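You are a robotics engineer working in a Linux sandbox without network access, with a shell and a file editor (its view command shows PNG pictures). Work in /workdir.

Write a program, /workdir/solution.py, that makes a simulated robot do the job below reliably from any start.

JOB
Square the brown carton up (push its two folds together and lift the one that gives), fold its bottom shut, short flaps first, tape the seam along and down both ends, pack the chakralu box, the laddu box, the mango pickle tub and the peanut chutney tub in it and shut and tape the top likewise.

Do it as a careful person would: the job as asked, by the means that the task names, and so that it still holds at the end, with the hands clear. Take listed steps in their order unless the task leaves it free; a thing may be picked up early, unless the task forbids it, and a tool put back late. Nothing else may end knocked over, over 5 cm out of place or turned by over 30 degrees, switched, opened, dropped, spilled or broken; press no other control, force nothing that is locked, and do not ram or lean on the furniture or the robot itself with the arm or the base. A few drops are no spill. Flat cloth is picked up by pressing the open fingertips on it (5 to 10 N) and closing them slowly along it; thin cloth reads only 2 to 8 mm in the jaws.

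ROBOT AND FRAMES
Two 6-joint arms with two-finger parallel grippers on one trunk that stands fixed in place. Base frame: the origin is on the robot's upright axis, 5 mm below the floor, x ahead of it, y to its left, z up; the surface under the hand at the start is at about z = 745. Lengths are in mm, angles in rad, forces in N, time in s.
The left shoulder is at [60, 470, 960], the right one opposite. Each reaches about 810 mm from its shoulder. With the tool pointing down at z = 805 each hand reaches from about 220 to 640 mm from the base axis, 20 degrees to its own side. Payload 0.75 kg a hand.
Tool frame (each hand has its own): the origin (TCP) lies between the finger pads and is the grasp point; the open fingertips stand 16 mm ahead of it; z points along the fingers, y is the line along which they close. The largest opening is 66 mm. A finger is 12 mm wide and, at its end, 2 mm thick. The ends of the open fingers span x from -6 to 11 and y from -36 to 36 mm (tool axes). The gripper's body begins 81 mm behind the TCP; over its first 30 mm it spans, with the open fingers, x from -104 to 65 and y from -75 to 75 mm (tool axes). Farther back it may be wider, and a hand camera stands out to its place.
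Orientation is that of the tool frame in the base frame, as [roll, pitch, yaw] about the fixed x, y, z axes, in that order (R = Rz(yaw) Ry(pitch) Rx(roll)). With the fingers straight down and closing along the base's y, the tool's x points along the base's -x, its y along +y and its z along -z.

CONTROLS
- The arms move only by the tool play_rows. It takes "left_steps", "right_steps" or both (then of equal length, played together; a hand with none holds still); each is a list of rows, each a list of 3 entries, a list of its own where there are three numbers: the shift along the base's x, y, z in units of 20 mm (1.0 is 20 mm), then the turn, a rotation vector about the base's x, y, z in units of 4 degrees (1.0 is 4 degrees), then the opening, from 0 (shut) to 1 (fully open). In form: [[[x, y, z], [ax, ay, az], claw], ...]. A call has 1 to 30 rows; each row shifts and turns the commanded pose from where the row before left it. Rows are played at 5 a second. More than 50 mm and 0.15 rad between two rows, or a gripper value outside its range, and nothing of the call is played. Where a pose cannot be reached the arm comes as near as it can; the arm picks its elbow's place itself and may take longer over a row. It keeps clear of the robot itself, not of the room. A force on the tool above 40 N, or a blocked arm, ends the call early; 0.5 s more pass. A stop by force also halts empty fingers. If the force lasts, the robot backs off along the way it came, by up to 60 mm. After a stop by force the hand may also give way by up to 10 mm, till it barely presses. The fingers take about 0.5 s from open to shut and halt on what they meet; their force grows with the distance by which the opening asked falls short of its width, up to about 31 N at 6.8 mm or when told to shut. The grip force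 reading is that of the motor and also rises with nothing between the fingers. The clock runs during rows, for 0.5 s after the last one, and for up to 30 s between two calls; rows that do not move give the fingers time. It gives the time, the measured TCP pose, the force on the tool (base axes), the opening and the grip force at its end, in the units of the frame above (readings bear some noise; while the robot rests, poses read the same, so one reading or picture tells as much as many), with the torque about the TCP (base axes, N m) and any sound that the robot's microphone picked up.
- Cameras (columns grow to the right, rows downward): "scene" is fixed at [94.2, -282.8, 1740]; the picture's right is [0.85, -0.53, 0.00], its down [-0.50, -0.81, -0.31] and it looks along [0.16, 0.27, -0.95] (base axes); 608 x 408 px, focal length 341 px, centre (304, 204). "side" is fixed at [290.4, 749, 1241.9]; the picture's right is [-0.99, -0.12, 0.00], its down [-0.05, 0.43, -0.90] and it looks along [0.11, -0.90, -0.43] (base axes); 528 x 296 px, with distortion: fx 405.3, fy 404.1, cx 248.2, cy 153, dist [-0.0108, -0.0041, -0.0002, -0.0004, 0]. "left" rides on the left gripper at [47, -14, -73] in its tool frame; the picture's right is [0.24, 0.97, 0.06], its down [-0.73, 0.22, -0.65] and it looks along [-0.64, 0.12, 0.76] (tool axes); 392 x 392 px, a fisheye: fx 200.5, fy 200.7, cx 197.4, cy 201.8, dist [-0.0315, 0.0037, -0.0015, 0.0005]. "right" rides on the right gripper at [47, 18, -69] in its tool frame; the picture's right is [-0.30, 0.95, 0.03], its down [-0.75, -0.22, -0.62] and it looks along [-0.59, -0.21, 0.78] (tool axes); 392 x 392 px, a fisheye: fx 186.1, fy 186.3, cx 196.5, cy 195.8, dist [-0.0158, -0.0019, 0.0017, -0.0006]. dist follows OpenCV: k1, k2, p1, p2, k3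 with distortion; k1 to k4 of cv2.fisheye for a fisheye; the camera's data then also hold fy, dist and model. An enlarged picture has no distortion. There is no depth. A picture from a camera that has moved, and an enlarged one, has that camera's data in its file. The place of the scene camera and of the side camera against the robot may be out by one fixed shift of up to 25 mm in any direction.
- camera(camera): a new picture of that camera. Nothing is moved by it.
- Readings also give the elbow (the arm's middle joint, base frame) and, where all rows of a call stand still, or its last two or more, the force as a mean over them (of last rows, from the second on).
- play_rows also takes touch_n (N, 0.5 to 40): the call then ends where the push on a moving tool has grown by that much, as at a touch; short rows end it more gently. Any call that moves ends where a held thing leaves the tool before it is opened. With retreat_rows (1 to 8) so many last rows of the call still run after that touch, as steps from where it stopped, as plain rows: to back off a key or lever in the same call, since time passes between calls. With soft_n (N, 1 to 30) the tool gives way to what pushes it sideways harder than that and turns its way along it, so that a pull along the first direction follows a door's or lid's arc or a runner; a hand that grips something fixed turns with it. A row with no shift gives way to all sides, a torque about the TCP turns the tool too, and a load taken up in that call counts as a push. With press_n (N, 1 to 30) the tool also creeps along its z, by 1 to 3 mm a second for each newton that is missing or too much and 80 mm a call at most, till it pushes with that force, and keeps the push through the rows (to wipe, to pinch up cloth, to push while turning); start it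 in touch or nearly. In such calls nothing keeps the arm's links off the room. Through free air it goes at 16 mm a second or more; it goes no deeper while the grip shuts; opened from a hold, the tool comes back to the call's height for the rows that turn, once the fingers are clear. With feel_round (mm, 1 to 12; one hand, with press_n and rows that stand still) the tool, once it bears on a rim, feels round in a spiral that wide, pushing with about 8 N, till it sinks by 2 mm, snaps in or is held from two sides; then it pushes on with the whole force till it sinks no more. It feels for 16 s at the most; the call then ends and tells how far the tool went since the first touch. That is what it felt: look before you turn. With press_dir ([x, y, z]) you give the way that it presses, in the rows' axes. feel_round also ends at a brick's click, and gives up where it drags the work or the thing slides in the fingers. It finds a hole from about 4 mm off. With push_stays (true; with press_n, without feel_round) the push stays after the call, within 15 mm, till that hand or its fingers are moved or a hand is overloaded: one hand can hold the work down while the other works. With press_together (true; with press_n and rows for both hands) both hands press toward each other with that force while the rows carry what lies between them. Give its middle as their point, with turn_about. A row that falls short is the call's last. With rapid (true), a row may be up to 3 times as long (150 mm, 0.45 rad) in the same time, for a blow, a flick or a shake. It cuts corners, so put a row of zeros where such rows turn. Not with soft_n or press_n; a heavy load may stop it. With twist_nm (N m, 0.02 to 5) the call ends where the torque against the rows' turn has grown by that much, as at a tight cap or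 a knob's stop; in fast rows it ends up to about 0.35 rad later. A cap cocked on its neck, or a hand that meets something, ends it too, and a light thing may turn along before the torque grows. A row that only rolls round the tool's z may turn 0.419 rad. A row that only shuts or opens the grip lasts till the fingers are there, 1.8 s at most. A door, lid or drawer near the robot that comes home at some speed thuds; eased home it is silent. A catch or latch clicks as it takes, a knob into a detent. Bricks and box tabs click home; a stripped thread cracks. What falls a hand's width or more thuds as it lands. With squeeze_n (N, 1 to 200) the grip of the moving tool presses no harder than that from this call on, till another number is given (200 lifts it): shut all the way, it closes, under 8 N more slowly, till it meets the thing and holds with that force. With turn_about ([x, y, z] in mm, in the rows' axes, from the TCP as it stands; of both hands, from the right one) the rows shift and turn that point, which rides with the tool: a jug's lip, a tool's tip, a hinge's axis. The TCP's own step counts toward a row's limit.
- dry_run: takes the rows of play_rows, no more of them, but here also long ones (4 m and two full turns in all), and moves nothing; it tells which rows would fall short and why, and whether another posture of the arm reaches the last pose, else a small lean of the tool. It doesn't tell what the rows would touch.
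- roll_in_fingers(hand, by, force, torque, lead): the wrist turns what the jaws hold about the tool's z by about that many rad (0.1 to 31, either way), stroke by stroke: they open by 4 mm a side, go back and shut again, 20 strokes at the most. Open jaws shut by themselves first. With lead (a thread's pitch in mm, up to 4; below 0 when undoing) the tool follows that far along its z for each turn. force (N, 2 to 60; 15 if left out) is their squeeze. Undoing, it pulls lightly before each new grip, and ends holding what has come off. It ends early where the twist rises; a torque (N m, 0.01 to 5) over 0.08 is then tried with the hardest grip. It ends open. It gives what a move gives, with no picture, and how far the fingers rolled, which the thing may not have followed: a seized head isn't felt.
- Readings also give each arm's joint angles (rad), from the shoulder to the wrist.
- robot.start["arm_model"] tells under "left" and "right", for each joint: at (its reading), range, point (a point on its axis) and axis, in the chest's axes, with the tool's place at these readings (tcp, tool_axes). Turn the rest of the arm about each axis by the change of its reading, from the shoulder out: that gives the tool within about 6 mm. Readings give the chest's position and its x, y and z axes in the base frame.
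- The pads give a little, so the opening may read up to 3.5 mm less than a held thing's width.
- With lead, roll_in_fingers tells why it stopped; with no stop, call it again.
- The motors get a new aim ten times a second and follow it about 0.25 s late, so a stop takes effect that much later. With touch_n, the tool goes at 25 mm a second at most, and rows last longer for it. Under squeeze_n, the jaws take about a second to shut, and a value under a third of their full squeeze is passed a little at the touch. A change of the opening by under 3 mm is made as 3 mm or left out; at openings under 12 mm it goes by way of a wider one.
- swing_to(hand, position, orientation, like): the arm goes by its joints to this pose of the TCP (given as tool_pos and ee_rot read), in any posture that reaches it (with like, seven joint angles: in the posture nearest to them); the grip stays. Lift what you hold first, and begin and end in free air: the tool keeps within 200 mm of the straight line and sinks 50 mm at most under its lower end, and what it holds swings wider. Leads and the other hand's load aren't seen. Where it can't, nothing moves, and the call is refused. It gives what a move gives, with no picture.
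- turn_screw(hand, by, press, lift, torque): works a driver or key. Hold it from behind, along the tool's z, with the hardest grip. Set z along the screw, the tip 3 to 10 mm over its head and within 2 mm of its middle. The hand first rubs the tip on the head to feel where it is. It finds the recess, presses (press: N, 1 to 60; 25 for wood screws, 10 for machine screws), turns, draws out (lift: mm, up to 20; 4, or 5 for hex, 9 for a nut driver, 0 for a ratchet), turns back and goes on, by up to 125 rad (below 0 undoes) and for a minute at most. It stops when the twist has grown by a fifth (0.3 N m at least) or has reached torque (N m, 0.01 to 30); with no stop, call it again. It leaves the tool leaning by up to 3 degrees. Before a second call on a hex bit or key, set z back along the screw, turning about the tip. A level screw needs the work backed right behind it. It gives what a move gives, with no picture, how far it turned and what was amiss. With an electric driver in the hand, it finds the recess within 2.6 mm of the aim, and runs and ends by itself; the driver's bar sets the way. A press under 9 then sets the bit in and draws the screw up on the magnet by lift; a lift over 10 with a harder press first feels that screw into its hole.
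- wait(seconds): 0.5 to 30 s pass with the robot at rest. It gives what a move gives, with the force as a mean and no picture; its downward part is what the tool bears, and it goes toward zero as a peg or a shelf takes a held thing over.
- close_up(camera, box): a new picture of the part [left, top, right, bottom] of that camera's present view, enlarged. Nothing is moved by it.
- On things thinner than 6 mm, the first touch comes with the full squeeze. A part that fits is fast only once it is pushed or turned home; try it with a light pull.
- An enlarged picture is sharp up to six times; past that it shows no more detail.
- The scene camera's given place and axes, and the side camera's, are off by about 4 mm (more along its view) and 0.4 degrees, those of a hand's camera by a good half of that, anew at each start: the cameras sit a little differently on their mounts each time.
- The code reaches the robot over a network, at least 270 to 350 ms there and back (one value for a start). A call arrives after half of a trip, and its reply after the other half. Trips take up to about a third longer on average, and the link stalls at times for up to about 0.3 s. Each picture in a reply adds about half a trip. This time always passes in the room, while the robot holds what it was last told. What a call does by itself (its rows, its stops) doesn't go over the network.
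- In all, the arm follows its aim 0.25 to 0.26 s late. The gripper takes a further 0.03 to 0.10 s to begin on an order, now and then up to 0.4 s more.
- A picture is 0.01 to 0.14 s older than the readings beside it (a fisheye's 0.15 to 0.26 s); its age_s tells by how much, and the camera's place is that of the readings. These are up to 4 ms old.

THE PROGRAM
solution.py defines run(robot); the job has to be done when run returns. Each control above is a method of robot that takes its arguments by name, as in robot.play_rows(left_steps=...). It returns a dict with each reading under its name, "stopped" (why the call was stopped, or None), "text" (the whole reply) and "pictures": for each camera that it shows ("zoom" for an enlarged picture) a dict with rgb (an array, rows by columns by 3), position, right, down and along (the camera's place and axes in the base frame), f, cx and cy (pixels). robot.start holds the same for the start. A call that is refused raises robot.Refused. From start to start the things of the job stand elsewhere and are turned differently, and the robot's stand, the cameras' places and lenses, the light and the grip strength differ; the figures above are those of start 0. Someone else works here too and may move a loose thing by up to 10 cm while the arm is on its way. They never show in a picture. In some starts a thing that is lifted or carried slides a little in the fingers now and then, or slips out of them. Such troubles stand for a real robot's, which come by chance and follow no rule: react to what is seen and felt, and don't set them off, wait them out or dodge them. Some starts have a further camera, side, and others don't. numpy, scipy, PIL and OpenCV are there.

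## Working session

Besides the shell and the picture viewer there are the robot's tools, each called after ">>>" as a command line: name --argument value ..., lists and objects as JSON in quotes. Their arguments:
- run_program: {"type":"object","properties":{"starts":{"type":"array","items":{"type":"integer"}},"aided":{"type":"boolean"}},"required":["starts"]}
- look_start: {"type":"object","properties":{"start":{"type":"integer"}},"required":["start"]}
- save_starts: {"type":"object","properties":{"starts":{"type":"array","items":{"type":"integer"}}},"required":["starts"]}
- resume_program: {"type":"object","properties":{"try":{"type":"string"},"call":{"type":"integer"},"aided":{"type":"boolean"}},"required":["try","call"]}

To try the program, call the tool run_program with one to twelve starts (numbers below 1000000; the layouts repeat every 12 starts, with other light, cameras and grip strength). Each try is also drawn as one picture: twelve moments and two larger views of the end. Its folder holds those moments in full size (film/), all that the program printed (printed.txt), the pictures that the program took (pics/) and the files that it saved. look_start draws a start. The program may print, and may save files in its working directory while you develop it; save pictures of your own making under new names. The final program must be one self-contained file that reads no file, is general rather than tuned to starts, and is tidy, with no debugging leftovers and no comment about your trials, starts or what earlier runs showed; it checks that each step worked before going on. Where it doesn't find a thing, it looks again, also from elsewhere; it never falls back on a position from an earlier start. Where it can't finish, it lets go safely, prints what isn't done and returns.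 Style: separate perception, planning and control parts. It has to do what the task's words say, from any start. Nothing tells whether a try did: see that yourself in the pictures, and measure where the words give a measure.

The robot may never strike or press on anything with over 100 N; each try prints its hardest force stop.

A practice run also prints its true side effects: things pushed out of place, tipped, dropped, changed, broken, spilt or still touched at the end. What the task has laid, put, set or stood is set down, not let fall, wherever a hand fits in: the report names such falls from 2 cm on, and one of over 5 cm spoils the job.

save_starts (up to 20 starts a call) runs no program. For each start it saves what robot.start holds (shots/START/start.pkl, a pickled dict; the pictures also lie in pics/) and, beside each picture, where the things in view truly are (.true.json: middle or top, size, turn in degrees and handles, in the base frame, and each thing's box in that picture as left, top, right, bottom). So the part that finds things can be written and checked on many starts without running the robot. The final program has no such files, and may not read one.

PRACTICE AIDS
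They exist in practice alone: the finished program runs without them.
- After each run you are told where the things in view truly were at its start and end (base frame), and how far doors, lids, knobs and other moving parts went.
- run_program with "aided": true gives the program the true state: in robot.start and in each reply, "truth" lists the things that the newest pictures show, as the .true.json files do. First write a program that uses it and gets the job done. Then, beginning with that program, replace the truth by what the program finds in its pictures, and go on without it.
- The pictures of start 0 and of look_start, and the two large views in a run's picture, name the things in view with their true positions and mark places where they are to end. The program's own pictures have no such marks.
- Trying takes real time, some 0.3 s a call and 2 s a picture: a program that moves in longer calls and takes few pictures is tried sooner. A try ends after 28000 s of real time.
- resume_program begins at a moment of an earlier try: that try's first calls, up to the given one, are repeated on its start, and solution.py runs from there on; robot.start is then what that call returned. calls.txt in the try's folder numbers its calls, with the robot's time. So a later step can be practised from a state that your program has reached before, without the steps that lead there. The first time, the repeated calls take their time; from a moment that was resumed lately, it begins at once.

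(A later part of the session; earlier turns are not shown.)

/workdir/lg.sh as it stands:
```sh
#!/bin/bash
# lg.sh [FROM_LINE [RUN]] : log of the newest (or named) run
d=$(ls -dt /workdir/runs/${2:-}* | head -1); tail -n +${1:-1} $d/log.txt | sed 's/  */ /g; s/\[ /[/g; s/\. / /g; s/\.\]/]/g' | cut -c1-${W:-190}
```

>>> run_program --starts '[0,1,2,3,4,5,6,7,8,9,10,11]' --aided true

```text
start 0: the program ran to its end; ended at 375 s after 180 calls; force stops 0; side effects: none; picture: runs/087_start0/film.png
truly, at the start (base frame, mm): brown carton middle [362.0, -12.0, 747.0], turned -93.0 degrees; chakralu box middle [543.0, 200.0, 763.0], turned 178.0 degrees; brown carton inside top [317.0, -10.0, 824.0], turned -93.0 degrees; laddu box middle [318.0, 220.0, 762.0], turned -150.0 degrees; mango pickle tub middle [238.0, -368.0, 765.0], turned -81.0 degrees; peanut chutney tub middle [361.0, -332.0, 765.0], turned -88.0 degrees; brown carton left wall middle [363.0, 23.0, 753.0], turned to 2.0 degrees (shut 90.0, open 0.0); brown carton left bottom flap middle [279.0, 27.0, 753.0], turned to 0.0 degrees (shut 90.0, open 0.0); brown carton left top flap middle [448.0, 19.0, 753.0], turned to 0.0 degrees (shut 90.0, open 0.0); brown carton front bottom flap middle [273.0, -8.0, 747.0], turned to 0.0 degrees (shut 90.0, open 0.0); brown carton back top flap middle [443.0, -166.0, 756.0], turned to 0.0 degrees (shut 90.0, open 0.0); brown carton front top flap middle [451.0, -16.0, 747.0], turned to 0.0 degrees (shut 90.0, open 0.0); brown carton back wall middle [355.0, -162.0, 756.0], turned to 178.0 degrees (shut 90.0, open 0.0); red tape gun middle [429.0, -516.0, 774.0], turned -39.0 degrees; brown carton right bottom flap middle [268.0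, -193.0, 749.0], turned to -0.0 degrees (shut 90.0, open 0.0); brown carton back bottom flap middle [266.0, -157.0, 756.0], turned to 0.0 degrees (shut 90.0, open 0.0)
truly, at the end (base frame, mm): brown carton middle [363.0, -67.0, 747.0], turned -93.0 degrees; chakralu box middle [543.0, 200.0, 763.0], turned 178.0 degrees; brown carton inside top [318.0, -64.0, 824.0], turned -93.0 degrees; laddu box middle [318.0, 220.0, 762.0], turned -150.0 degrees; mango pickle tub middle [238.0, -368.0, 765.0], turned -81.0 degrees; peanut chutney tub middle [408.0, -411.0, 765.0], turned -88.0 degrees; red tape gun middle [429.0, -516.0, 774.0], turned -39.0 degrees; brown carton right bottom flap middle [272.0, -176.0, 824.0], turned to -0.0 degrees (shut 90.0, open 0.0); brown carton right wall middle [356.0, -181.0, 824.0], turned to 88.2 degrees (shut 90.0, open 0.0)
truly, parts that move: brown carton left wall turns from 90 (shut) to 0 (open) degrees: 2 at the start, 2 to 135 on the way, 88.2 at the end; brown carton left bottom flap turns from 90 (shut) to 0 (open) degrees: 0 at the start, 0 to 0 on the way, 0 at the end; brown carton left top flap turns from 90 (shut) to 0 (open) degrees: 0 at the start, 0 to 0 on the way, 0 at the end; brown carton front bottom flap turns from 90 (shut) to 0 (open) degrees: 0 at the start, 0 to 0 on the way, 0 at the end; brown carton back top flap turns from 90 (shut) to 0 (open) degrees: 0 at the start, 0 to 0 on the way, 0 at the end; brown carton front top flap turns from 90 (shut) to 0 (open) degrees: 0 at the start, 0 to 0.1 on the way, 0.1 at the end; brown carton back wall turns from 90 (shut) to 0 (open) degrees: 178 at the start, 45 to 178 on the way, 91.8 at the end; brown carton right bottom flap turns from 90 (shut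) to 0 (open) degrees: -0 at the start, -0 to -0 on the way, -0 at the end

start 1: the program ran to its end; ended at 382 s after 178 calls; force stops 0; side effects: none; picture: runs/087_start1/film.png
truly, at the start (base frame, mm): brown carton middle [414.0, 67.0, 738.0], turned -104.0 degrees; chakralu box middle [590.0, 280.0, 756.0], turned -1.0 degrees; brown carton inside top [370.0, 77.0, 815.0], turned -104.0 degrees; laddu box middle [387.0, 285.0, 755.0], turned 2.0 degrees; mango pickle tub middle [445.0, -371.0, 756.0], turned -57.0 degrees; peanut chutney tub middle [375.0, -293.0, 756.0], turned -87.0 degrees; brown carton back wall middle [379.0, -79.0, 747.0], turned to 178.0 degrees (shut 90.0, open 0.0); brown carton back bottom flap middle [292.0, -58.0, 747.0], turned to 0.0 degrees (shut 90.0, open 0.0); brown carton back top flap middle [465.0, -100.0, 747.0], turned to 0.0 degrees (shut 90.0, open 0.0); brown carton left bottom flap middle [339.0, 121.0, 744.0], turned to 0.0 degrees (shut 90.0, open 0.0); brown carton front bottom flap middle [327.0, 87.0, 738.0], turned to 0.0 degrees (shut 90.0, open 0.0); brown carton left wall middle [422.0, 101.0, 744.0], turned to 2.0 degrees (shut 90.0, open 0.0); brown carton front top flap middle [500.0, 46.0, 738.0], turned to 0.0 degrees (shut 90.0, open 0.0); brown carton left top flap middle [505.0, 81.0, 744.0], turned to 0.0 degrees (shut 90.0, open 0.0)
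truly, at the end (base frame, mm): brown carton middle [403.0, 12.0, 738.0], turned -104.0 degrees; chakralu box middle [590.0, 280.0, 756.0], turned -1.0 degrees; brown carton inside top [360.0, 23.0, 815.0], turned -104.0 degrees; laddu box middle [360.0, 299.0, 755.0], turned 2.0 degrees; mango pickle tub middle [445.0, -371.0, 756.0], turned -57.0 degrees; peanut chutney tub middle [375.0, -293.0, 756.0], turned -87.0 degrees
truly, parts that move: brown carton back wall turns from 90 (shut) to 0 (open) degrees: 178 at the start, 45 to 178 on the way, 91.4 at the end; brown carton back bottom flap turns from 90 (shut) to 0 (open) degrees: 0 at the start, 0 to 0 on the way, 0 at the end; brown carton back top flap turns from 90 (shut) to 0 (open) degrees: 0 at the start, 0 to 0 on the way, 0 at the end; brown carton left bottom flap turns from 90 (shut) to 0 (open) degrees: 0 at the start, 0 to 0 on the way, 0 at the end; brown carton front bottom flap turns from 90 (shut) to 0 (open) degrees: 0 at the start, 0 to 0 on the way, 0 at the end; brown carton left wall turns from 90 (shut) to 0 (open) degrees: 2 at the start, 2 to 135 on the way, 88.6 at the end; brown carton front top flap turns from 90 (shut) to 0 (open) degrees: 0 at the start, 0 to 0 on the way, 0 at the end; brown carton left top flap turns from 90 (shut) to 0 (open) degrees: 0 at the start, 0 to 0 on the way, 0 at the end

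start 2: the program ran to its end; ended at 405 s after 197 calls; force stops 0; side effects: none; picture: runs/087_start2/film.png
truly, at the start (base frame, mm): brown carton middle [437.0, 61.0, 743.0], turned -82.0 degrees; chakralu box middle [386.0, 256.0, 759.0], turned -31.0 degrees; brown carton inside top [393.0, 54.0, 819.0], turned -82.0 degrees; laddu box middle [482.0, 213.0, 758.0], turned 0.0 degrees; mango pickle tub middle [313.0, -324.0, 760.0], turned -91.0 degrees; peanut chutney tub middle [239.0, -401.0, 760.0], turned -112.0 degrees; brown carton left bottom flap middle [348.0, 83.0, 749.0], turned to 0.0 degrees (shut 90.0, open 0.0); brown carton front bottom flap middle [349.0, 48.0, 743.0], turned to 0.0 degrees (shut 90.0, open 0.0); brown carton left wall middle [432.0, 95.0, 749.0], turned to 2.0 degrees (shut 90.0, open 0.0); brown carton back bottom flap middle [371.0, -101.0, 752.0], turned to 0.0 degrees (shut 90.0, open 0.0); brown carton back wall middle [459.0, -88.0, 752.0], turned to 178.0 degrees (shut 90.0, open 0.0); brown carton left top flap middle [516.0, 108.0, 749.0], turned to 0.0 degrees (shut 90.0, open 0.0); brown carton front top flap middle [525.0, 73.0, 743.0], turned to 0.0 degrees (shut 90.0, open 0.0); brown carton back top flap middle [547.0, -75.0, 752.0], turned to 0.0 degrees (shut 90.0, open 0.0); red tape gun middle [419.0, -451.0, 770.0], turned 74.0 degrees
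truly, at the end (base frame, mm): brown carton middle [446.0, 3.0, 743.0], turned -82.0 degrees; chakralu box middle [431.0, 334.0, 759.0], turned -30.0 degrees; brown carton inside top [402.0, -3.0, 819.0], turned -82.0 degrees; laddu box middle [482.0, 213.0, 758.0], turned 0.0 degrees; mango pickle tub middle [313.0, -324.0, 760.0], turned -91.0 degrees; peanut chutney tub middle [239.0, -401.0, 760.0], turned -112.0 degrees; red tape gun middle [476.0, -452.0, 770.0], turned 75.0 degrees
truly, parts that move: brown carton left bottom flap turns from 90 (shut) to 0 (open) degrees: 0 at the start, 0 to 0 on the way, 0 at the end; brown carton front bottom flap turns from 90 (shut) to 0 (open) degrees: 0 at the start, 0 to 0.1 on the way, 0.1 at the end; brown carton left wall turns from 90 (shut) to 0 (open) degrees: 2 at the start, 2 to 135 on the way, 88.2 at the end; brown carton back bottom flap turns from 90 (shut) to 0 (open) degrees: 0 at the start, 0 to 0 on the way, 0 at the end; brown carton back wall turns from 90 (shut) to 0 (open) degrees: 178 at the start, 45 to 178 on the way, 91.8 at the end; brown carton left top flap turns from 90 (shut) to 0 (open) degrees: 0 at the start, 0 to 0 on the way, 0 at the end; brown carton front top flap turns from 90 (shut) to 0 (open) degrees: 0 at the start, 0 to 0 on the way, 0 at the end; brown carton back top flap turns from 90 (shut) to 0 (open) degrees: 0 at the start, 0 to 0 on the way, 0 at the end

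start 3: the program ran to its end; ended at 394 s after 190 calls; force stops 0; side effects: none; picture: runs/087_start3/film.png
truly, at the start (base frame, mm): brown carton middle [403.0, -88.0, 738.0], turned -111.0 degrees; chakralu box middle [324.0, 263.0, 754.0], turned -19.0 degrees; brown carton inside top [361.0, -72.0, 815.0], turned -111.0 degrees; laddu box middle [302.0, -395.0, 753.0], turned -170.0 degrees; mango pickle tub middle [227.0, -347.0, 755.0], turned -100.0 degrees; peanut chutney tub middle [530.0, 184.0, 755.0], turned -77.0 degrees; brown carton left bottom flap middle [336.0, -25.0, 744.0], turned to 0.0 degrees (shut 90.0, open 0.0); brown carton front bottom flap middle [320.0, -56.0, 738.0], turned to 0.0 degrees (shut 90.0, open 0.0); brown carton left wall middle [415.0, -55.0, 744.0], turned to 2.0 degrees (shut 90.0, open 0.0); brown carton left top flap middle [495.0, -86.0, 744.0], turned to 0.0 degrees (shut 90.0, open 0.0); brown carton back top flap middle [432.0, -260.0, 747.0], turned to 0.0 degrees (shut 90.0, open 0.0); brown carton back wall middle [349.0, -228.0, 747.0], turned to 178.0 degrees (shut 90.0, open 0.0); brown carton front top flap middle [486.0, -120.0, 738.0], turned to 0.0 degrees (shut 90.0, open 0.0); red tape gun middle [537.0, -444.0, 765.0], turned 44.0 degrees; brown carton back bottom flap middle [266.0, -196.0, 747.0], turned to 0.0 degrees (shut 90.0, open 0.0); brown carton right bottom flap middle [257.0, -231.0, 741.0], turned to -0.0 degrees (shut 90.0, open 0.0)
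truly, at the end (base frame, mm): brown carton middle [384.0, -139.0, 738.0], turned -111.0 degrees; chakralu box middle [324.0, 263.0, 754.0], turned -19.0 degrees; brown carton inside top [343.0, -123.0, 815.0], turned -111.0 degrees; laddu box middle [381.0, -441.0, 753.0], turned -170.0 degrees; mango pickle tub middle [227.0, -347.0, 755.0], turned -100.0 degrees; peanut chutney tub middle [530.0, 184.0, 755.0], turned -77.0 degrees; brown carton right wall middle [343.0, -245.0, 815.0], turned to 88.1 degrees (shut 90.0, open 0.0); brown carton right bottom flap middle [264.0, -215.0, 815.0], turned to -0.0 degrees (shut 90.0, open 0.0); brown carton right top flap middle [422.0, -276.0, 815.0], turned to -0.0 degrees (shut 90.0, open 0.0); red tape gun middle [537.0, -444.0, 765.0], turned 44.0 degrees
truly, parts that move: brown carton left bottom flap turns from 90 (shut) to 0 (open) degrees: 0 at the start, 0 to 0 on the way, 0 at the end; brown carton front bottom flap turns from 90 (shut) to 0 (open) degrees: 0 at the start, 0 to 0 on the way, 0 at the end; brown carton left wall turns from 90 (shut) to 0 (open) degrees: 2 at the start, 2 to 135 on the way, 88.1 at the end; brown carton left top flap turns from 90 (shut) to 0 (open) degrees: 0 at the start, 0 to 0 on the way, 0 at the end; brown carton back top flap turns from 90 (shut) to 0 (open) degrees: 0 at the start, 0 to 0 on the way, 0 at the end; brown carton back wall turns from 90 (shut) to 0 (open) degrees: 178 at the start, 45 to 178 on the way, 91.9 at the end; brown carton front top flap turns from 90 (shut) to 0 (open) degrees: 0 at the start, 0 to 0.2 on the way, 0.2 at the end; brown carton back bottom flap turns from 90 (shut) to 0 (open) degrees: 0 at the start, 0 to 0 on the way, 0 at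 the end

start 4: the program ran to its end; ended at 366 s after 174 calls; force stops 0; side effects: none; picture: runs/087_start4/film.png
truly, at the start (base frame, mm): brown carton middle [389.0, 53.0, 740.0], turned -73.0 degrees; chakralu box middle [255.0, 243.0, 757.0], turned 15.0 degrees; brown carton inside top [346.0, 40.0, 817.0], turned -73.0 degrees; laddu box middle [404.0, 298.0, 756.0], turned -2.0 degrees; mango pickle tub middle [225.0, -286.0, 758.0], turned -56.0 degrees; peanut chutney tub middle [243.0, -365.0, 758.0], turned -86.0 degrees; brown carton left wall middle [379.0, 87.0, 747.0], turned to 2.0 degrees (shut 90.0, open 0.0); brown carton left top flap middle [460.0, 112.0, 747.0], turned to 0.0 degrees (shut 90.0, open 0.0); brown carton back bottom flap middle [348.0, -116.0, 749.0], turned to 0.0 degrees (shut 90.0, open 0.0); brown carton left bottom flap middle [297.0, 62.0, 747.0], turned to 0.0 degrees (shut 90.0, open 0.0); brown carton back wall middle [433.0, -90.0, 749.0], turned to 178.0 degrees (shut 90.0, open 0.0); brown carton front top flap middle [474.0, 79.0, 740.0], turned to 0.0 degrees (shut 90.0, open 0.0); brown carton front bottom flap middle [304.0, 27.0, 740.0], turned to 0.0 degrees (shut 90.0, open 0.0); brown carton back top flap middle [518.0, -64.0, 749.0], turned to 0.0 degrees (shut 90.0, open 0.0); brown carton right top flap middle [524.0, -99.0, 743.0], turned to -0.0 degrees (shut 90.0, open 0.0); carton leaflet middle [726.0, 27.0, 871.0], turned -88.0 degrees
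truly, at the end (base frame, mm): brown carton middle [406.0, 4.0, 740.0], turned -73.0 degrees; chakralu box middle [345.0, 400.0, 757.0], turned 15.0 degrees; brown carton inside top [363.0, -8.0, 817.0], turned -73.0 degrees; laddu box middle [404.0, 298.0, 756.0], turned -2.0 degrees; mango pickle tub middle [225.0, -286.0, 758.0], turned -56.0 degrees; peanut chutney tub middle [243.0, -365.0, 758.0], turned -86.0 degrees
truly, parts that move: brown carton left wall turns from 90 (shut) to 0 (open) degrees: 2 at the start, 2 to 135 on the way, 88.1 at the end; brown carton left top flap turns from 90 (shut) to 0 (open) degrees: 0 at the start, 0 to 0 on the way, -0 at the end; brown carton back bottom flap turns from 90 (shut) to 0 (open) degrees: 0 at the start, 0 to 0 on the way, 0 at the end; brown carton left bottom flap turns from 90 (shut) to 0 (open) degrees: 0 at the start, 0 to 0 on the way, 0 at the end; brown carton back wall turns from 90 (shut) to 0 (open) degrees: 178 at the start, 45 to 178 on the way, 91.9 at the end; brown carton front top flap turns from 90 (shut) to 0 (open) degrees: 0 at the start, 0 to 0 on the way, 0 at the end; brown carton front bottom flap turns from 90 (shut) to 0 (open) degrees: 0 at the start, 0 to 0.4 on the way, 0.4 at the end; brown carton back top flap turns from 90 (shut) to 0 (open) degrees: 0 at the start, 0 to 0 on the way, 0 at the end

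start 5: the program ran to its end; ended at 385 s after 184 calls; force stops 0; side effects: none; picture: runs/087_start5/film.png
truly, at the start (base frame, mm): chakralu box middle [428.0, 282.0, 758.0], turned -16.0 degrees; brown carton inside top [422.0, 76.0, 817.0], turned -80.0 degrees; laddu box middle [561.0, 305.0, 757.0], turned 19.0 degrees; mango pickle tub middle [372.0, -268.0, 757.0], turned -38.0 degrees; peanut chutney tub middle [465.0, -295.0, 757.0], turned -96.0 degrees; brown carton back bottom flap middle [404.0, -79.0, 749.0], turned to 0.0 degrees (shut 90.0, open 0.0); brown carton right bottom flap middle [413.0, -113.0, 742.0], turned to -0.0 degrees (shut 90.0, open 0.0); brown carton back wall middle [491.0, -65.0, 749.0], turned to 178.0 degrees (shut 90.0, open 0.0); brown carton right wall middle [497.0, -100.0, 742.0], turned to 2.0 degrees (shut 90.0, open 0.0); brown carton front bottom flap middle [379.0, 68.0, 740.0], turned to 0.0 degrees (shut 90.0, open 0.0); brown carton left bottom flap middle [377.0, 104.0, 746.0], turned to 0.0 degrees (shut 90.0, open 0.0); brown carton back top flap middle [579.0, -50.0, 749.0], turned to 0.0 degrees (shut 90.0, open 0.0); brown carton left wall middle [461.0, 118.0, 746.0], turned to 2.0 degrees (shut 90.0, open 0.0); brown carton front top flap middle [554.0, 98.0, 740.0], turned to 0.0 degrees (shut 90.0, open 0.0); brown carton left top flap middle [544.0, 132.0, 746.0], turned to 0.0 degrees (shut 90.0, open 0.0)
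truly, at the end (base frame, mm): brown carton middle [477.0, 31.0, 740.0], turned -81.0 degrees; chakralu box middle [427.0, 372.0, 758.0], turned -16.0 degrees; brown carton inside top [433.0, 24.0, 817.0], turned -81.0 degrees; laddu box middle [561.0, 305.0, 757.0], turned 19.0 degrees; mango pickle tub middle [372.0, -268.0, 757.0], turned -38.0 degrees; peanut chutney tub middle [465.0, -295.0, 757.0], turned -96.0 degrees
truly, parts that move: brown carton back bottom flap turns from 90 (shut) to 0 (open) degrees: 0 at the start, 0 to 0 on the way, 0 at the end; brown carton right bottom flap turns from 90 (shut) to 0 (open) degrees: -0 at the start, -0 to -0 on the way, -0 at the end; brown carton back wall turns from 90 (shut) to 0 (open) degrees: 178 at the start, 45 to 178 on the way, 91.9 at the end; brown carton right wall turns from 90 (shut) to 0 (open) degrees: 2 at the start, 2 to 135 on the way, 88.1 at the end; brown carton front bottom flap turns from 90 (shut) to 0 (open) degrees: 0 at the start, 0 to 0 on the way, 0 at the end; brown carton left bottom flap turns from 90 (shut) to 0 (open) degrees: 0 at the start, 0 to 0 on the way, 0 at the end; brown carton back top flap turns from 90 (shut) to 0 (open) degrees: 0 at the start, 0 to 0 on the way, 0 at the end; brown carton left wall turns from 90 (shut) to 0 (open) degrees: 2 at the start, 2 to 135 on the way, 88.1 at the end

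start 6: the program ran to its end; ended at 483 s after 239 calls; force stops 0; side effects: none; picture: runs/087_start6/film.png
truly, at the start (base frame, mm): brown carton middle [452.0, 68.0, 746.0], turned -113.0 degrees; chakralu box middle [493.0, 277.0, 765.0], turned -174.0 degrees; brown carton inside top [411.0, 85.0, 823.0], turned -113.0 degrees; laddu box middle [307.0, 266.0, 763.0], turned -167.0 degrees; mango pickle tub middle [349.0, -254.0, 764.0], turned -78.0 degrees; peanut chutney tub middle [306.0, -375.0, 764.0], turned -58.0 degrees; brown carton right bottom flap middle [302.0, -69.0, 749.0], turned to -0.0 degrees (shut 90.0, open 0.0); brown carton back wall middle [394.0, -70.0, 755.0], turned to 178.0 degrees (shut 90.0, open 0.0); brown carton left bottom flap middle [388.0, 133.0, 752.0], turned to 0.0 degrees (shut 90.0, open 0.0); brown carton back bottom flap middle [312.0, -36.0, 755.0], turned to 0.0 degrees (shut 90.0, open 0.0); brown carton front bottom flap middle [371.0, 102.0, 746.0], turned to 0.0 degrees (shut 90.0, open 0.0); brown carton back top flap middle [476.0, -105.0, 755.0], turned to 0.0 degrees (shut 90.0, open 0.0); brown carton left wall middle [466.0, 100.0, 752.0], turned to 2.0 degrees (shut 90.0, open 0.0); brown carton left top flap middle [544.0, 67.0, 752.0], turned to 0.0 degrees (shut 90.0, open 0.0); brown carton front top flap middle [534.0, 33.0, 746.0], turned to 0.0 degrees (shut 90.0, open 0.0); red tape gun middle [550.0, -310.0, 773.0], turned 48.0 degrees
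truly, at the end (base frame, mm): brown carton middle [420.0, -11.0, 746.0], turned -110.0 degrees; chakralu box middle [402.0, 297.0, 765.0], turned -174.0 degrees; brown carton inside top [378.0, 4.0, 823.0], turned -110.0 degrees; laddu box middle [307.0, 266.0, 763.0], turned -167.0 degrees; mango pickle tub middle [349.0, -462.0, 764.0], turned -78.0 degrees; peanut chutney tub middle [306.0, -375.0, 764.0], turned -58.0 degrees
truly, parts that move: brown carton right bottom flap turns from 90 (shut) to 0 (open) degrees: -0 at the start, -0 to -0 on the way, -0 at the end; brown carton back wall turns from 90 (shut) to 0 (open) degrees: 178 at the start, 45 to 178 on the way, 91.8 at the end; brown carton left bottom flap turns from 90 (shut) to 0 (open) degrees: 0 at the start, 0 to 0 on the way, 0 at the end; brown carton back bottom flap turns from 90 (shut) to 0 (open) degrees: 0 at the start, 0 to 0 on the way, 0 at the end; brown carton front bottom flap turns from 90 (shut) to 0 (open) degrees: 0 at the start, 0 to 0.1 on the way, 0.1 at the end; brown carton back top flap turns from 90 (shut) to 0 (open) degrees: 0 at the start, 0 to 0 on the way, 0 at the end; brown carton left wall turns from 90 (shut) to 0 (open) degrees: 2 at the start, 2 to 135 on the way, 88.2 at the end; brown carton left top flap turns from 90 (shut) to 0 (open) degrees: 0 at the start, 0 to 0 on the way, 0 at the end

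start 7: the program ran to its end; ended at 404 s after 189 calls; force stops 0; side effects: none; picture: runs/087_start7/film.png
truly, at the start (base frame, mm): brown carton middle [339.0, 80.0, 740.0], turned -84.0 degrees; chakralu box middle [352.0, 273.0, 757.0], turned 14.0 degrees; brown carton inside top [295.0, 76.0, 817.0], turned -84.0 degrees; laddu box middle [308.0, -376.0, 756.0], turned 166.0 degrees; mango pickle tub middle [484.0, 275.0, 758.0], turned -62.0 degrees; peanut chutney tub middle [468.0, -323.0, 758.0], turned -86.0 degrees; brown carton left wall middle [336.0, 115.0, 747.0], turned to 2.0 degrees (shut 90.0, open 0.0); brown carton left bottom flap middle [251.0, 107.0, 747.0], turned to 0.0 degrees (shut 90.0, open 0.0); brown carton left top flap middle [420.0, 124.0, 747.0], turned to 0.0 degrees (shut 90.0, open 0.0); brown carton back bottom flap middle [266.0, -78.0, 749.0], turned to 0.0 degrees (shut 90.0, open 0.0); brown carton front bottom flap middle [251.0, 71.0, 740.0], turned to 0.0 degrees (shut 90.0, open 0.0); brown carton front top flap middle [428.0, 89.0, 740.0], turned to 0.0 degrees (shut 90.0, open 0.0); brown carton back wall middle [354.0, -69.0, 749.0], turned to 178.0 degrees (shut 90.0, open 0.0); brown carton back top flap middle [443.0, -60.0, 749.0], turned to 0.0 degrees (shut 90.0, open 0.0)
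truly, at the end (base frame, mm): brown carton middle [347.0, 26.0, 740.0], turned -84.0 degrees; chakralu box middle [393.0, 339.0, 757.0], turned 12.0 degrees; brown carton inside top [303.0, 21.0, 817.0], turned -84.0 degrees; laddu box middle [308.0, -376.0, 756.0], turned 166.0 degrees; mango pickle tub middle [484.0, 275.0, 758.0], turned -62.0 degrees; peanut chutney tub middle [468.0, -323.0, 758.0], turned -86.0 degrees; red tape gun middle [405.0, -450.0, 767.0], turned 35.0 degrees
truly, parts that move: brown carton left wall turns from 90 (shut) to 0 (open) degrees: 2 at the start, 2 to 135 on the way, 88.3 at the end; brown carton left bottom flap turns from 90 (shut) to 0 (open) degrees: 0 at the start, 0 to 0 on the way, 0 at the end; brown carton left top flap turns from 90 (shut) to 0 (open) degrees: 0 at the start, 0 to 0 on the way, 0 at the end; brown carton back bottom flap turns from 90 (shut) to 0 (open) degrees: 0 at the start, 0 to 0 on the way, 0 at the end; brown carton front bottom flap turns from 90 (shut) to 0 (open) degrees: 0 at the start, 0 to 0.2 on the way, 0.2 at the end; brown carton front top flap turns from 90 (shut) to 0 (open) degrees: 0 at the start, 0 to 0.2 on the way, 0.2 at the end; brown carton back wall turns from 90 (shut) to 0 (open) degrees: 178 at the start, 45 to 178 on the way, 91.7 at the end; brown carton back top flap turns from 90 (shut) to 0 (open) degrees: 0 at the start, 0 to 0 on the way, 0 at the end

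start 8: the program ran to its end; ended at 492 s after 229 calls; force stops 0; side effects: none; picture: runs/087_start8/film.png
truly, at the start (base frame, mm): chakralu box middle [411.0, 295.0, 750.0], turned -8.0 degrees; brown carton inside top [355.0, 38.0, 809.0], turned -87.0 degrees; laddu box middle [504.0, 370.0, 749.0], turned -25.0 degrees; mango pickle tub middle [329.0, -281.0, 750.0], turned -72.0 degrees; peanut chutney tub middle [447.0, -258.0, 750.0], turned -67.0 degrees; brown carton back bottom flap middle [317.0, -114.0, 742.0], turned to 0.0 degrees (shut 90.0, open 0.0); brown carton left wall middle [397.0, 75.0, 739.0], turned to 2.0 degrees (shut 90.0, open 0.0); brown carton left bottom flap middle [313.0, 71.0, 739.0], turned to 0.0 degrees (shut 90.0, open 0.0); brown carton back wall middle [406.0, -110.0, 742.0], turned to 178.0 degrees (shut 90.0, open 0.0); brown carton right wall middle [408.0, -145.0, 735.0], turned to 2.0 degrees (shut 90.0, open 0.0); brown carton left top flap middle [482.0, 79.0, 739.0], turned to 0.0 degrees (shut 90.0, open 0.0); brown carton front bottom flap middle [310.0, 36.0, 733.0], turned to 0.0 degrees (shut 90.0, open 0.0); brown carton back top flap middle [495.0, -105.0, 742.0], turned to 0.0 degrees (shut 90.0, open 0.0); brown carton front top flap middle [488.0, 44.0, 733.0], turned to 0.0 degrees (shut 90.0, open 0.0)
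truly, at the end (base frame, mm): brown carton middle [402.0, -10.0, 733.0], turned -87.0 degrees; chakralu box middle [411.0, 295.0, 750.0], turned -8.0 degrees; brown carton inside top [358.0, -12.0, 809.0], turned -87.0 degrees; laddu box middle [504.0, 370.0, 749.0], turned -25.0 degrees; mango pickle tub middle [329.0, -281.0, 750.0], turned -72.0 degrees; peanut chutney tub middle [375.0, -387.0, 750.0], turned -67.0 degrees
truly, parts that move: brown carton back bottom flap turns from 90 (shut) to 0 (open) degrees: 0 at the start, 0 to 0 on the way, 0 at the end; brown carton left wall turns from 90 (shut) to 0 (open) degrees: 2 at the start, 2 to 135 on the way, 88.1 at the end; brown carton left bottom flap turns from 90 (shut) to 0 (open) degrees: 0 at the start, 0 to 0 on the way, 0 at the end; brown carton back wall turns from 90 (shut) to 0 (open) degrees: 178 at the start, 45 to 178 on the way, 91.9 at the end; brown carton right wall turns from 90 (shut) to 0 (open) degrees: 2 at the start, 2 to 135 on the way, 88.1 at the end; brown carton left top flap turns from 90 (shut) to 0 (open) degrees: 0 at the start, 0 to 0 on the way, 0 at the end; brown carton front bottom flap turns from 90 (shut) to 0 (open) degrees: 0 at the start, 0 to 0.3 on the way, 0.3 at the end; brown carton back top flap turns from 90 (shut) to 0 (open) degrees: 0 at the start, 0 to 0 on the way, 0 at the end

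start 9: the program ran to its end; ended at 381 s after 183 calls; force stops 0; side effects: none; picture: runs/087_start9/film.png
truly, at the start (base frame, mm): brown carton middle [337.0, 58.0, 737.0], turned -89.0 degrees; chakralu box middle [312.0, 256.0, 755.0], turned 34.0 degrees; brown carton inside top [293.0, 57.0, 813.0], turned -89.0 degrees; laddu box middle [430.0, 250.0, 754.0], turned 27.0 degrees; mango pickle tub middle [353.0, -395.0, 754.0], turned -113.0 degrees; peanut chutney tub middle [242.0, -296.0, 754.0], turned -69.0 degrees; brown carton left top flap middle [421.0, 95.0, 743.0], turned to 0.0 degrees (shut 90.0, open 0.0); brown carton left wall middle [336.0, 93.0, 743.0], turned to 2.0 degrees (shut 90.0, open 0.0); brown carton back wall middle [341.0, -92.0, 746.0], turned to 178.0 degrees (shut 90.0, open 0.0); brown carton back top flap middle [430.0, -90.0, 746.0], turned to 0.0 degrees (shut 90.0, open 0.0); brown carton front top flap middle [426.0, 60.0, 737.0], turned to 0.0 degrees (shut 90.0, open 0.0); brown carton back bottom flap middle [252.0, -94.0, 746.0], turned to 0.0 degrees (shut 90.0, open 0.0); brown carton left bottom flap middle [252.0, 91.0, 743.0], turned to 0.0 degrees (shut 90.0, open 0.0); brown carton front bottom flap middle [248.0, 56.0, 737.0], turned to 0.0 degrees (shut 90.0, open 0.0); red tape gun middle [560.0, -366.0, 764.0], turned -45.0 degrees; carton leaflet middle [732.0, -4.0, 867.0], turned -89.0 degrees
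truly, at the end (base frame, mm): brown carton middle [340.0, 7.0, 737.0], turned -88.0 degrees; chakralu box middle [373.0, 361.0, 755.0], turned 34.0 degrees; brown carton inside top [296.0, 5.0, 813.0], turned -88.0 degrees; laddu box middle [430.0, 250.0, 754.0], turned 27.0 degrees; mango pickle tub middle [353.0, -395.0, 754.0], turned -113.0 degrees; peanut chutney tub middle [242.0, -296.0, 754.0], turned -69.0 degrees
truly, parts that move: brown carton left top flap turns from 90 (shut) to 0 (open) degrees: 0 at the start, 0 to 0 on the way, 0 at the end; brown carton left wall turns from 90 (shut) to 0 (open) degrees: 2 at the start, 2 to 135 on the way, 87.9 at the end; brown carton back wall turns from 90 (shut) to 0 (open) degrees: 178 at the start, 45 to 178 on the way, 92.1 at the end; brown carton back top flap turns from 90 (shut) to 0 (open) degrees: 0 at the start, 0 to 0 on the way, 0 at the end; brown carton front top flap turns from 90 (shut) to 0 (open) degrees: 0 at the start, 0 to 0 on the way, 0 at the end; brown carton back bottom flap turns from 90 (shut) to 0 (open) degrees: 0 at the start, 0 to 0 on the way, 0 at the end; brown carton left bottom flap turns from 90 (shut) to 0 (open) degrees: 0 at the start, 0 to 0 on the way, 0 at the end; brown carton front bottom flap turns from 90 (shut) to 0 (open) degrees: 0 at the start, 0 to 0.2 on the way, 0.2 at the end

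start 10: the program ran to its end; ended at 378 s after 177 calls; force stops 0; side effects: none; picture: runs/087_start10/film.png
truly, at the start (base frame, mm): chakralu box middle [413.0, 253.0, 756.0], turned 13.0 degrees; brown carton inside top [387.0, -11.0, 816.0], turned -82.0 degrees; laddu box middle [531.0, 275.0, 755.0], turned 45.0 degrees; mango pickle tub middle [351.0, -387.0, 757.0], turned -74.0 degrees; peanut chutney tub middle [430.0, -307.0, 757.0], turned -84.0 degrees; brown carton left bottom flap middle [342.0, 18.0, 746.0], turned to 0.0 degrees (shut 90.0, open 0.0); brown carton left wall middle [426.0, 31.0, 746.0], turned to 2.0 degrees (shut 90.0, open 0.0); brown carton front bottom flap middle [343.0, -17.0, 739.0], turned to 0.0 degrees (shut 90.0, open 0.0); brown carton back bottom flap middle [365.0, -165.0, 748.0], turned to 0.0 degrees (shut 90.0, open 0.0); brown carton left top flap middle [510.0, 43.0, 746.0], turned to 0.0 degrees (shut 90.0, open 0.0); brown carton right bottom flap middle [374.0, -200.0, 742.0], turned to -0.0 degrees (shut 90.0, open 0.0); brown carton front top flap middle [519.0, 9.0, 739.0], turned to 0.0 degrees (shut 90.0, open 0.0); brown carton back wall middle [453.0, -152.0, 748.0], turned to 178.0 degrees (shut 90.0, open 0.0); brown carton right wall middle [458.0, -187.0, 742.0], turned to 2.0 degrees (shut 90.0, open 0.0); brown carton back top flap middle [541.0, -139.0, 748.0], turned to 0.0 degrees (shut 90.0, open 0.0); brown carton right top flap middle [542.0, -175.0, 742.0], turned to -0.0 degrees (shut 90.0, open 0.0)
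truly, at the end (base frame, mm): chakralu box middle [413.0, 253.0, 756.0], turned 13.0 degrees; brown carton inside top [399.0, -62.0, 816.0], turned -82.0 degrees; laddu box middle [531.0, 275.0, 755.0], turned 45.0 degrees; mango pickle tub middle [351.0, -387.0, 757.0], turned -74.0 degrees; peanut chutney tub middle [431.0, -458.0, 757.0], turned -85.0 degrees; brown carton right bottom flap middle [375.0, -181.0, 816.0], turned to -0.0 degrees (shut 90.0, open 0.0)
truly, parts that move: brown carton left bottom flap turns from 90 (shut) to 0 (open) degrees: 0 at the start, 0 to 0 on the way, 0 at the end; brown carton left wall turns from 90 (shut) to 0 (open) degrees: 2 at the start, 2 to 135 on the way, 87.9 at the end; brown carton front bottom flap turns from 90 (shut) to 0 (open) degrees: 0 at the start, 0 to 0 on the way, 0 at the end; brown carton back bottom flap turns from 90 (shut) to 0 (open) degrees: 0 at the start, 0 to 0 on the way, 0 at the end; brown carton left top flap turns from 90 (shut) to 0 (open) degrees: 0 at the start, 0 to 0 on the way, 0 at the end; brown carton right bottom flap turns from 90 (shut) to 0 (open) degrees: -0 at the start, -0 to -0 on the way, -0 at the end; brown carton front top flap turns from 90 (shut) to 0 (open) degrees: 0 at the start, 0 to 0 on the way, 0 at the end; brown carton back wall turns from 90 (shut) to 0 (open) degrees: 178 at the start, 45 to 178 on the way, 92.1 at the end

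start 11: the program ran to its end; ended at 379 s after 180 calls; force stops 0; side effects: none; picture: runs/087_start11/film.png
truly, at the start (base frame, mm): brown carton middle [446.0, 51.0, 744.0], turned -79.0 degrees; chakralu box middle [569.0, 262.0, 762.0], turned -157.0 degrees; brown carton inside top [402.0, 43.0, 820.0], turned -79.0 degrees; laddu box middle [435.0, 315.0, 760.0], turned -155.0 degrees; mango pickle tub middle [531.0, -264.0, 761.0], turned -56.0 degrees; peanut chutney tub middle [350.0, -313.0, 761.0], turned -83.0 degrees; brown carton back bottom flap middle [386.0, -113.0, 753.0], turned to 0.0 degrees (shut 90.0, open 0.0); brown carton back wall middle [474.0, -96.0, 753.0], turned to 178.0 degrees (shut 90.0, open 0.0); brown carton left bottom flap middle [356.0, 70.0, 750.0], turned to 0.0 degrees (shut 90.0, open 0.0); brown carton front bottom flap middle [359.0, 35.0, 744.0], turned to 0.0 degrees (shut 90.0, open 0.0); brown carton left wall middle [440.0, 85.0, 750.0], turned to 2.0 degrees (shut 90.0, open 0.0); brown carton back top flap middle [561.0, -80.0, 753.0], turned to 0.0 degrees (shut 90.0, open 0.0); brown carton left top flap middle [523.0, 101.0, 750.0], turned to 0.0 degrees (shut 90.0, open 0.0); brown carton front top flap middle [533.0, 67.0, 744.0], turned to 0.0 degrees (shut 90.0, open 0.0); red tape gun middle [482.0, -432.0, 771.0], turned -3.0 degrees
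truly, at the end (base frame, mm): brown carton middle [456.0, 4.0, 744.0], turned -80.0 degrees; chakralu box middle [569.0, 262.0, 762.0], turned -157.0 degrees; brown carton inside top [412.0, -4.0, 820.0], turned -80.0 degrees; laddu box middle [435.0, 315.0, 760.0], turned -155.0 degrees; mango pickle tub middle [611.0, -310.0, 761.0], turned -56.0 degrees; peanut chutney tub middle [350.0, -313.0, 761.0], turned -83.0 degrees; red tape gun middle [482.0, -432.0, 771.0], turned -3.0 degrees
truly, parts that move: brown carton back bottom flap turns from 90 (shut) to 0 (open) degrees: 0 at the start, 0 to 0 on the way, 0 at the end; brown carton back wall turns from 90 (shut) to 0 (open) degrees: 178 at the start, 45 to 178 on the way, 92.1 at the end; brown carton left bottom flap turns from 90 (shut) to 0 (open) degrees: 0 at the start, 0 to 0 on the way, 0 at the end; brown carton front bottom flap turns from 90 (shut) to 0 (open) degrees: 0 at the start, 0 to 0 on the way, 0 at the end; brown carton left wall turns from 90 (shut) to 0 (open) degrees: 2 at the start, 2 to 135 on the way, 87.9 at the end; brown carton back top flap turns from 90 (shut) to 0 (open) degrees: 0 at the start, 0 to 0 on the way, 0 at the end; brown carton left top flap turns from 90 (shut) to 0 (open) degrees: 0 at the start, 0 to 0 on the way, 0 at the end; brown carton front top flap turns from 90 (shut) to 0 (open) degrees: 0 at the start, 0 to 0.1 on the way, 0.1 at the end
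```

```bash
cd /workdir; for s in 0 1 2 3 4 5 6 7 8 9 10 11; do echo -n "$s: "; ./lg.sh 0 087_start$s | grep -E "conv|squeeze|!!" | sed -e 's/| c \[.*\] -[0-9]* 90//; s/^#[0-9]* //; s/ w0//g' | tr '\n' ';' | cut -c1-330; echo; done; for s in 6 8; do ./lg.sh 0 087_start$s | grep -A7 "'lower', 'hover'" | head -8| cut -c1-150; done; cat /tmp/a.txt /tmp/b.txt | grep -v "for square" | cut -c1-150
```

```text
0: squeeze l [1.4 4.1 3.5] F26 r [0.6 2.7 1.7] F27  tip -1 sk 6 [0, 0, 0, 0];

1: squeeze l [3.6 5 4.3] F30 r [2.8 5.5 7.1] F26  tip -2 sk 8 [0, 0, 0, 0];

2: squeeze l [2.2 3.9 1.9] F24 r [1.1 3.1 2.4] F24  tip -1 sk 5 [0, -1, 0, 0];

3: conv [2.9 -0.8 1.8] -0.13230776620621043;squeeze l [-4.6 7.8 6.7] F24 r [-5 6.1 3.2] F26  tip -2 sk 7 [0, 0, 0, 0];

4: squeeze l [5.7 3.5 5.5] F29 r [4.9 5.3 5.9] F27  tip -1 sk 7 [0, -1, 0, 0];

5: squeeze l [1.8 2.9 3.1] F24 r [0.6 4.2 3.6] F24  tip -1 sk 6 [0, 0, 0, 0];

6: !! Trying to square the carton up: the jaws missed the chakralu box.;squeeze l [36.2 -7.3 2.5] F2 r [-26 0.3 23.9] F7  tip -1 sk 2 [0, 0, 0, 0];!! Trying to square the carton up: a fingertip slid off its fold.;squeeze l [-2.1 4.9 3.4] F25 r [-3.1 2.9 2.6] F25  tip -1 sk 5 [0, 0, 0, 0];

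7: !! Trying to square the carton up: the jaws missed the chakralu box.;squeeze l [1.8 3.7 1.6] F27 r [0.5 2.1 0.8] F27  tip -1 sk 5 [0, -1, 0, 0];

8: squeeze l [0.4 2.1 0.4] F26 r [-0.5 3.7 3 ] F26  tip -0 sk 6 [0, 0, 0, 0];

9: squeeze l [1.4 2.7 2.2] F29 r [0 5 2.1] F26  tip -0 sk 5 [0, 0, 0, 0];

10: squeeze l [3.4 4 4.2] F27 r [1.3 4.6 5.9] F24  tip -1 sk 7 [0, 0, 0, 0];

11: squeeze l [3.6 5 4.3] F30 r [2.8 5.5 7.1] F26  tip -2 sk 8 [0, 0, 0, 0];

#173 at ['lower', 'hover', 'level'] l 0.34 r 0.21
#174 lower l [1.1 -2.1 -1.6] F14 w0 r [0.8 -1.8 -1 ] F9 w0 | c [423 -1 750] -113 90 tip 0 sk 2 [0, 0, 0, 0]
#180 feel l [2.8 -0.4 -5.3] F21 r [1.3 2.1 -5 ] F8
#181 hover l [0.2 0.9 -1.5] F10 w0 r [1.3 0.5 0 ] F4 w0 | c [423 -1 751] -113 90 tip 0 sk 2 [0, 0, 0, 0]
#182 level l [0.3 0.7 -1.4] F9 w0 r [0.3 0.3 0.2] F9 w0 | c [423 -1 751] -113 90 tip 0 sk 2 [0, 0, 0, 0]
#196 feel l [-0 -0.1 -0 ] F6 r [7.1 17.4 0.7] F9
#197 squeeze l [36.2 -7.3 2.5] F2 w0 r [-26 0.3 23.9] F7 w0 | c [413 -27 751] -110 90 tip -1 sk 2 [0, 0, 0, 0]
#197 !! Trying to square the carton up: a fingertip slid off its fold.
#198 at ['lower', 'hover', 'level'] l {'chakralu': 7} 0.35 r 0.35
#199 lower l [-0.1 0.5 -0.2] F9 w0 r [-0.4 -0.5 -0.4] F11 w0 | c [403 -35 737] -87 90 tip -0 sk 2 [0, 0, 0, 0]
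#206 feel l [0.4 -1 -7.2] F15 r [0.7 0.4 -6 ] F17
#207 hover l [-0.9 0.7 0.5] F10 w0 r [0.9 -1.5 -0.8] F7 w0 | c [403 -35 737] -87 90 tip -0 sk 2 [0, 0, 0, 0]
#208 level l [-1.1 1.4 -0.3] F10 w0 r [0 -0.4 -1 ] F10 w0 | c [403 -35 737] -87 90 tip -0 sk 2 [0, 0, 0, 0]
#217 feel l [1.9 -7.2 -1.8] F15 r [0.5 7.2 -0 ] F14
#218 squeeze l [0.4 2.1 0.4] F26 w0 r [-0.5 3.7 3 ] F26 w0 | c [405 -34 742] -87 90 tip -0 sk 6 [0, 0, 0, 0]
#219 lift l [1.3 3 1.9] F17 w0 r [-3.5 1.4 6.8] F11 w0 | c [404 -26 783] -87 90 tip -1 sk 39 [0, 0, 0, 0]
== layout 0
   shifted laddu box [318. 220.] [348. 272.] 0 for turn the carton over
   shifted laddu box [348. 272.] [438. 272.] 0 for pack the chakralu box
    calls 542 robot time 1813 cpu 9
== layout 1
   shifted tape gun [ 700. -401.] [ 640. -401.] 15 for tape the bottom
   tape the bottom ['over', 'reach'] r {'table': 5} ease 0.11 [ 421. -110.] -57 0 0s
   shifted laddu box [361. 300.] [361. 330.] 0 for pack the chakralu box
   tape the top ['over', 'reach'] r {'table': 5} ease 0.11 [ 421. -110.] -57 0 0s
   shifted tape gun [ 640. -401.] [ 700. -401.] -15 for put the tape gun back
    calls 552 robot time 1828 cpu 34
== layout 2
   shifted tape gun [ 479. -451.] [ 479. -451.] -30 for tape the bottom
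   tape the bottom ['over', 'reach'] r {'table': 5} ease 0.11 [ 421. -110.] -58 0 0s
   tape the top ['over', 'reach'] r {'table': 5} ease 0.11 [ 421. -110.] -58 0 0s
   shifted tape gun [ 479. -451.] [ 419. -451.] 30 for put the tape gun back
    calls 554 robot time 1846 cpu 37
== layout 3
   shifted tape gun [ 537. -444.] [ 537. -444.] -15 for tape the bottom
   tape the bottom ['over', 'reach'] r {'table': 5} ease 0.28 [ 421. -110.] -58 0 0s
   shifted chakralu box [324. 263.] [369. 341.] 0 for pack the chakralu box
   shifted chakralu box [369. 341.] [369. 341.] 15 for pack the chakralu box
   shifted laddu box [ 380. -440.] [ 380. -440.] 15 for pack the laddu box
   pack the peanut chutney tub ['over', 'reach'] l {'carton': 4} ease 0.12 [407.  80.] -86 0 0s
   tape the top ['over', 'reach'] r {'table': 5} ease 0.28 [ 421. -110.] -58 0 0s
   shifted tape gun [ 537. -444.] [ 537. -444.] 15 for put the tape gun back
    calls 608 robot time 1980 cpu 17
== layout 4
   tape the bottom ['over', 'reach'] r {'table': 5} ease 0.11 [ 421. -110.] -58 0 0s
   tape the top ['over', 'reach'] r {'table': 5} ease 0.11 [ 421. -110.] -58 0 0s
    calls 509 robot time 1756 cpu 8
== layout 5
   shifted tape gun [ 726. -307.] [ 606. -307.] -30 for tape the bottom
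   tape the bottom ['over', 'reach'] r {'table': 5} ease 0.11 [ 421. -110.] -58 0 0s
   shifted peanut chutney tub [ 465. -295.] [ 405. -399.] 0 for turn the carton over
   shifted chakralu box [428. 372.] [428. 372.] 15 for pack the chakralu box
   tape the top ['over', 'reach'] r {'table': 5} ease 0.11 [ 421. -110.] -58 0 0s
   shifted tape gun [ 606. -307.] [ 726. -307.] 30 for put the tape gun back
    calls 565 robot time 1862 cpu 43
== layout 6
   square the carton up ['over', 'reach'] r {'peanut': 4} ease 0.35 [423.  -1.] -113 90 0s
   tape the bottom ['over', 'reach'] r {'table': 5} ease 0.17 [ 421. -110.] -58 0 0s
   shifted tape gun [ 550. -310.] [ 628. -355.] 0 for turn the carton over
   shifted laddu box [307. 266.] [307. 326.] 0 for pack the chakralu box
   shifted tape gun [ 628. -355.] [ 628. -355.] -15 for tape the top
   tape the top ['over', 'reach'] r {'table': 5} ease 0.13 [ 421. -110.] -58 0 0s
   shifted tape gun [ 628. -355.] [ 550. -310.] 15 for put the tape gun back
    calls 587 robot time 1909 cpu 15
== layout 7
   tape the bottom ['over', 'reach'] r {'table': 5} ease 0.28 [ 421. -110.] -58 0 0s
   tape the top ['over', 'reach'] r {'table': 5} ease 0.28 [ 421. -110.] -58 0 1s
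    calls 528 robot time 1827 cpu 11
== layout 8
   shifted tape gun [ 678. -332.] [ 618. -436.] 0 for tape the bottom
   tape the bottom ['over', 'reach'] r {'carton': 6, 'table': 5} ease 0.10 [ 421. -110.] -58 0 0s
   tape the top ['over', 'reach'] r {'table': 5} ease 0.10 [ 421. -110.] -58 0 0s
   shifted tape gun [ 618. -436.] [ 678. -332.] 0 for put the tape gun back
    calls 534 robot time 1790 cpu 51
== layout 9
Trying to tape the bottom: the right hand has no room or reach for shifting[({'carton': -4}, 0.35)].
FAILED    calls 202 robot time 647 cpu 17
== layout 10
   shifted tape gun [ 673. -446.] [ 647. -461.] -30 for tape the bottom
   tape the bottom ['over', 'reach'] r {'table': 5} ease 0.11 [ 421. -110.] -58 0 0s
   shifted chakralu box [413. 253.] [413. 313.] 0 for turn the carton over
   tape the top ['over', 'reach'] r {'table': 5} ease 0.11 [ 421. -110.] -58 0 0s
   shifted tape gun [ 647. -461.] [ 673. -446.] 30 for put the tape gun back
    calls 555 robot time 1843 cpu 32
== layout 11
   shifted tape gun [ 482. -432.] [ 482. -432.] -15 for tape the bottom
   tape the bottom ['over', 'reach'] r {'table': 5} ease 0.25 [ 421. -110.] -57 0 0s
   tape the top ['over', 'reach'] r {'table': 5} ease 0.25 [ 421. -110.] -57 0 0s
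   shifted tape gun [ 482. -432.] [ 482. -432.] 15 for put the tape gun back
    calls 546 robot time 1810 cpu 17
```

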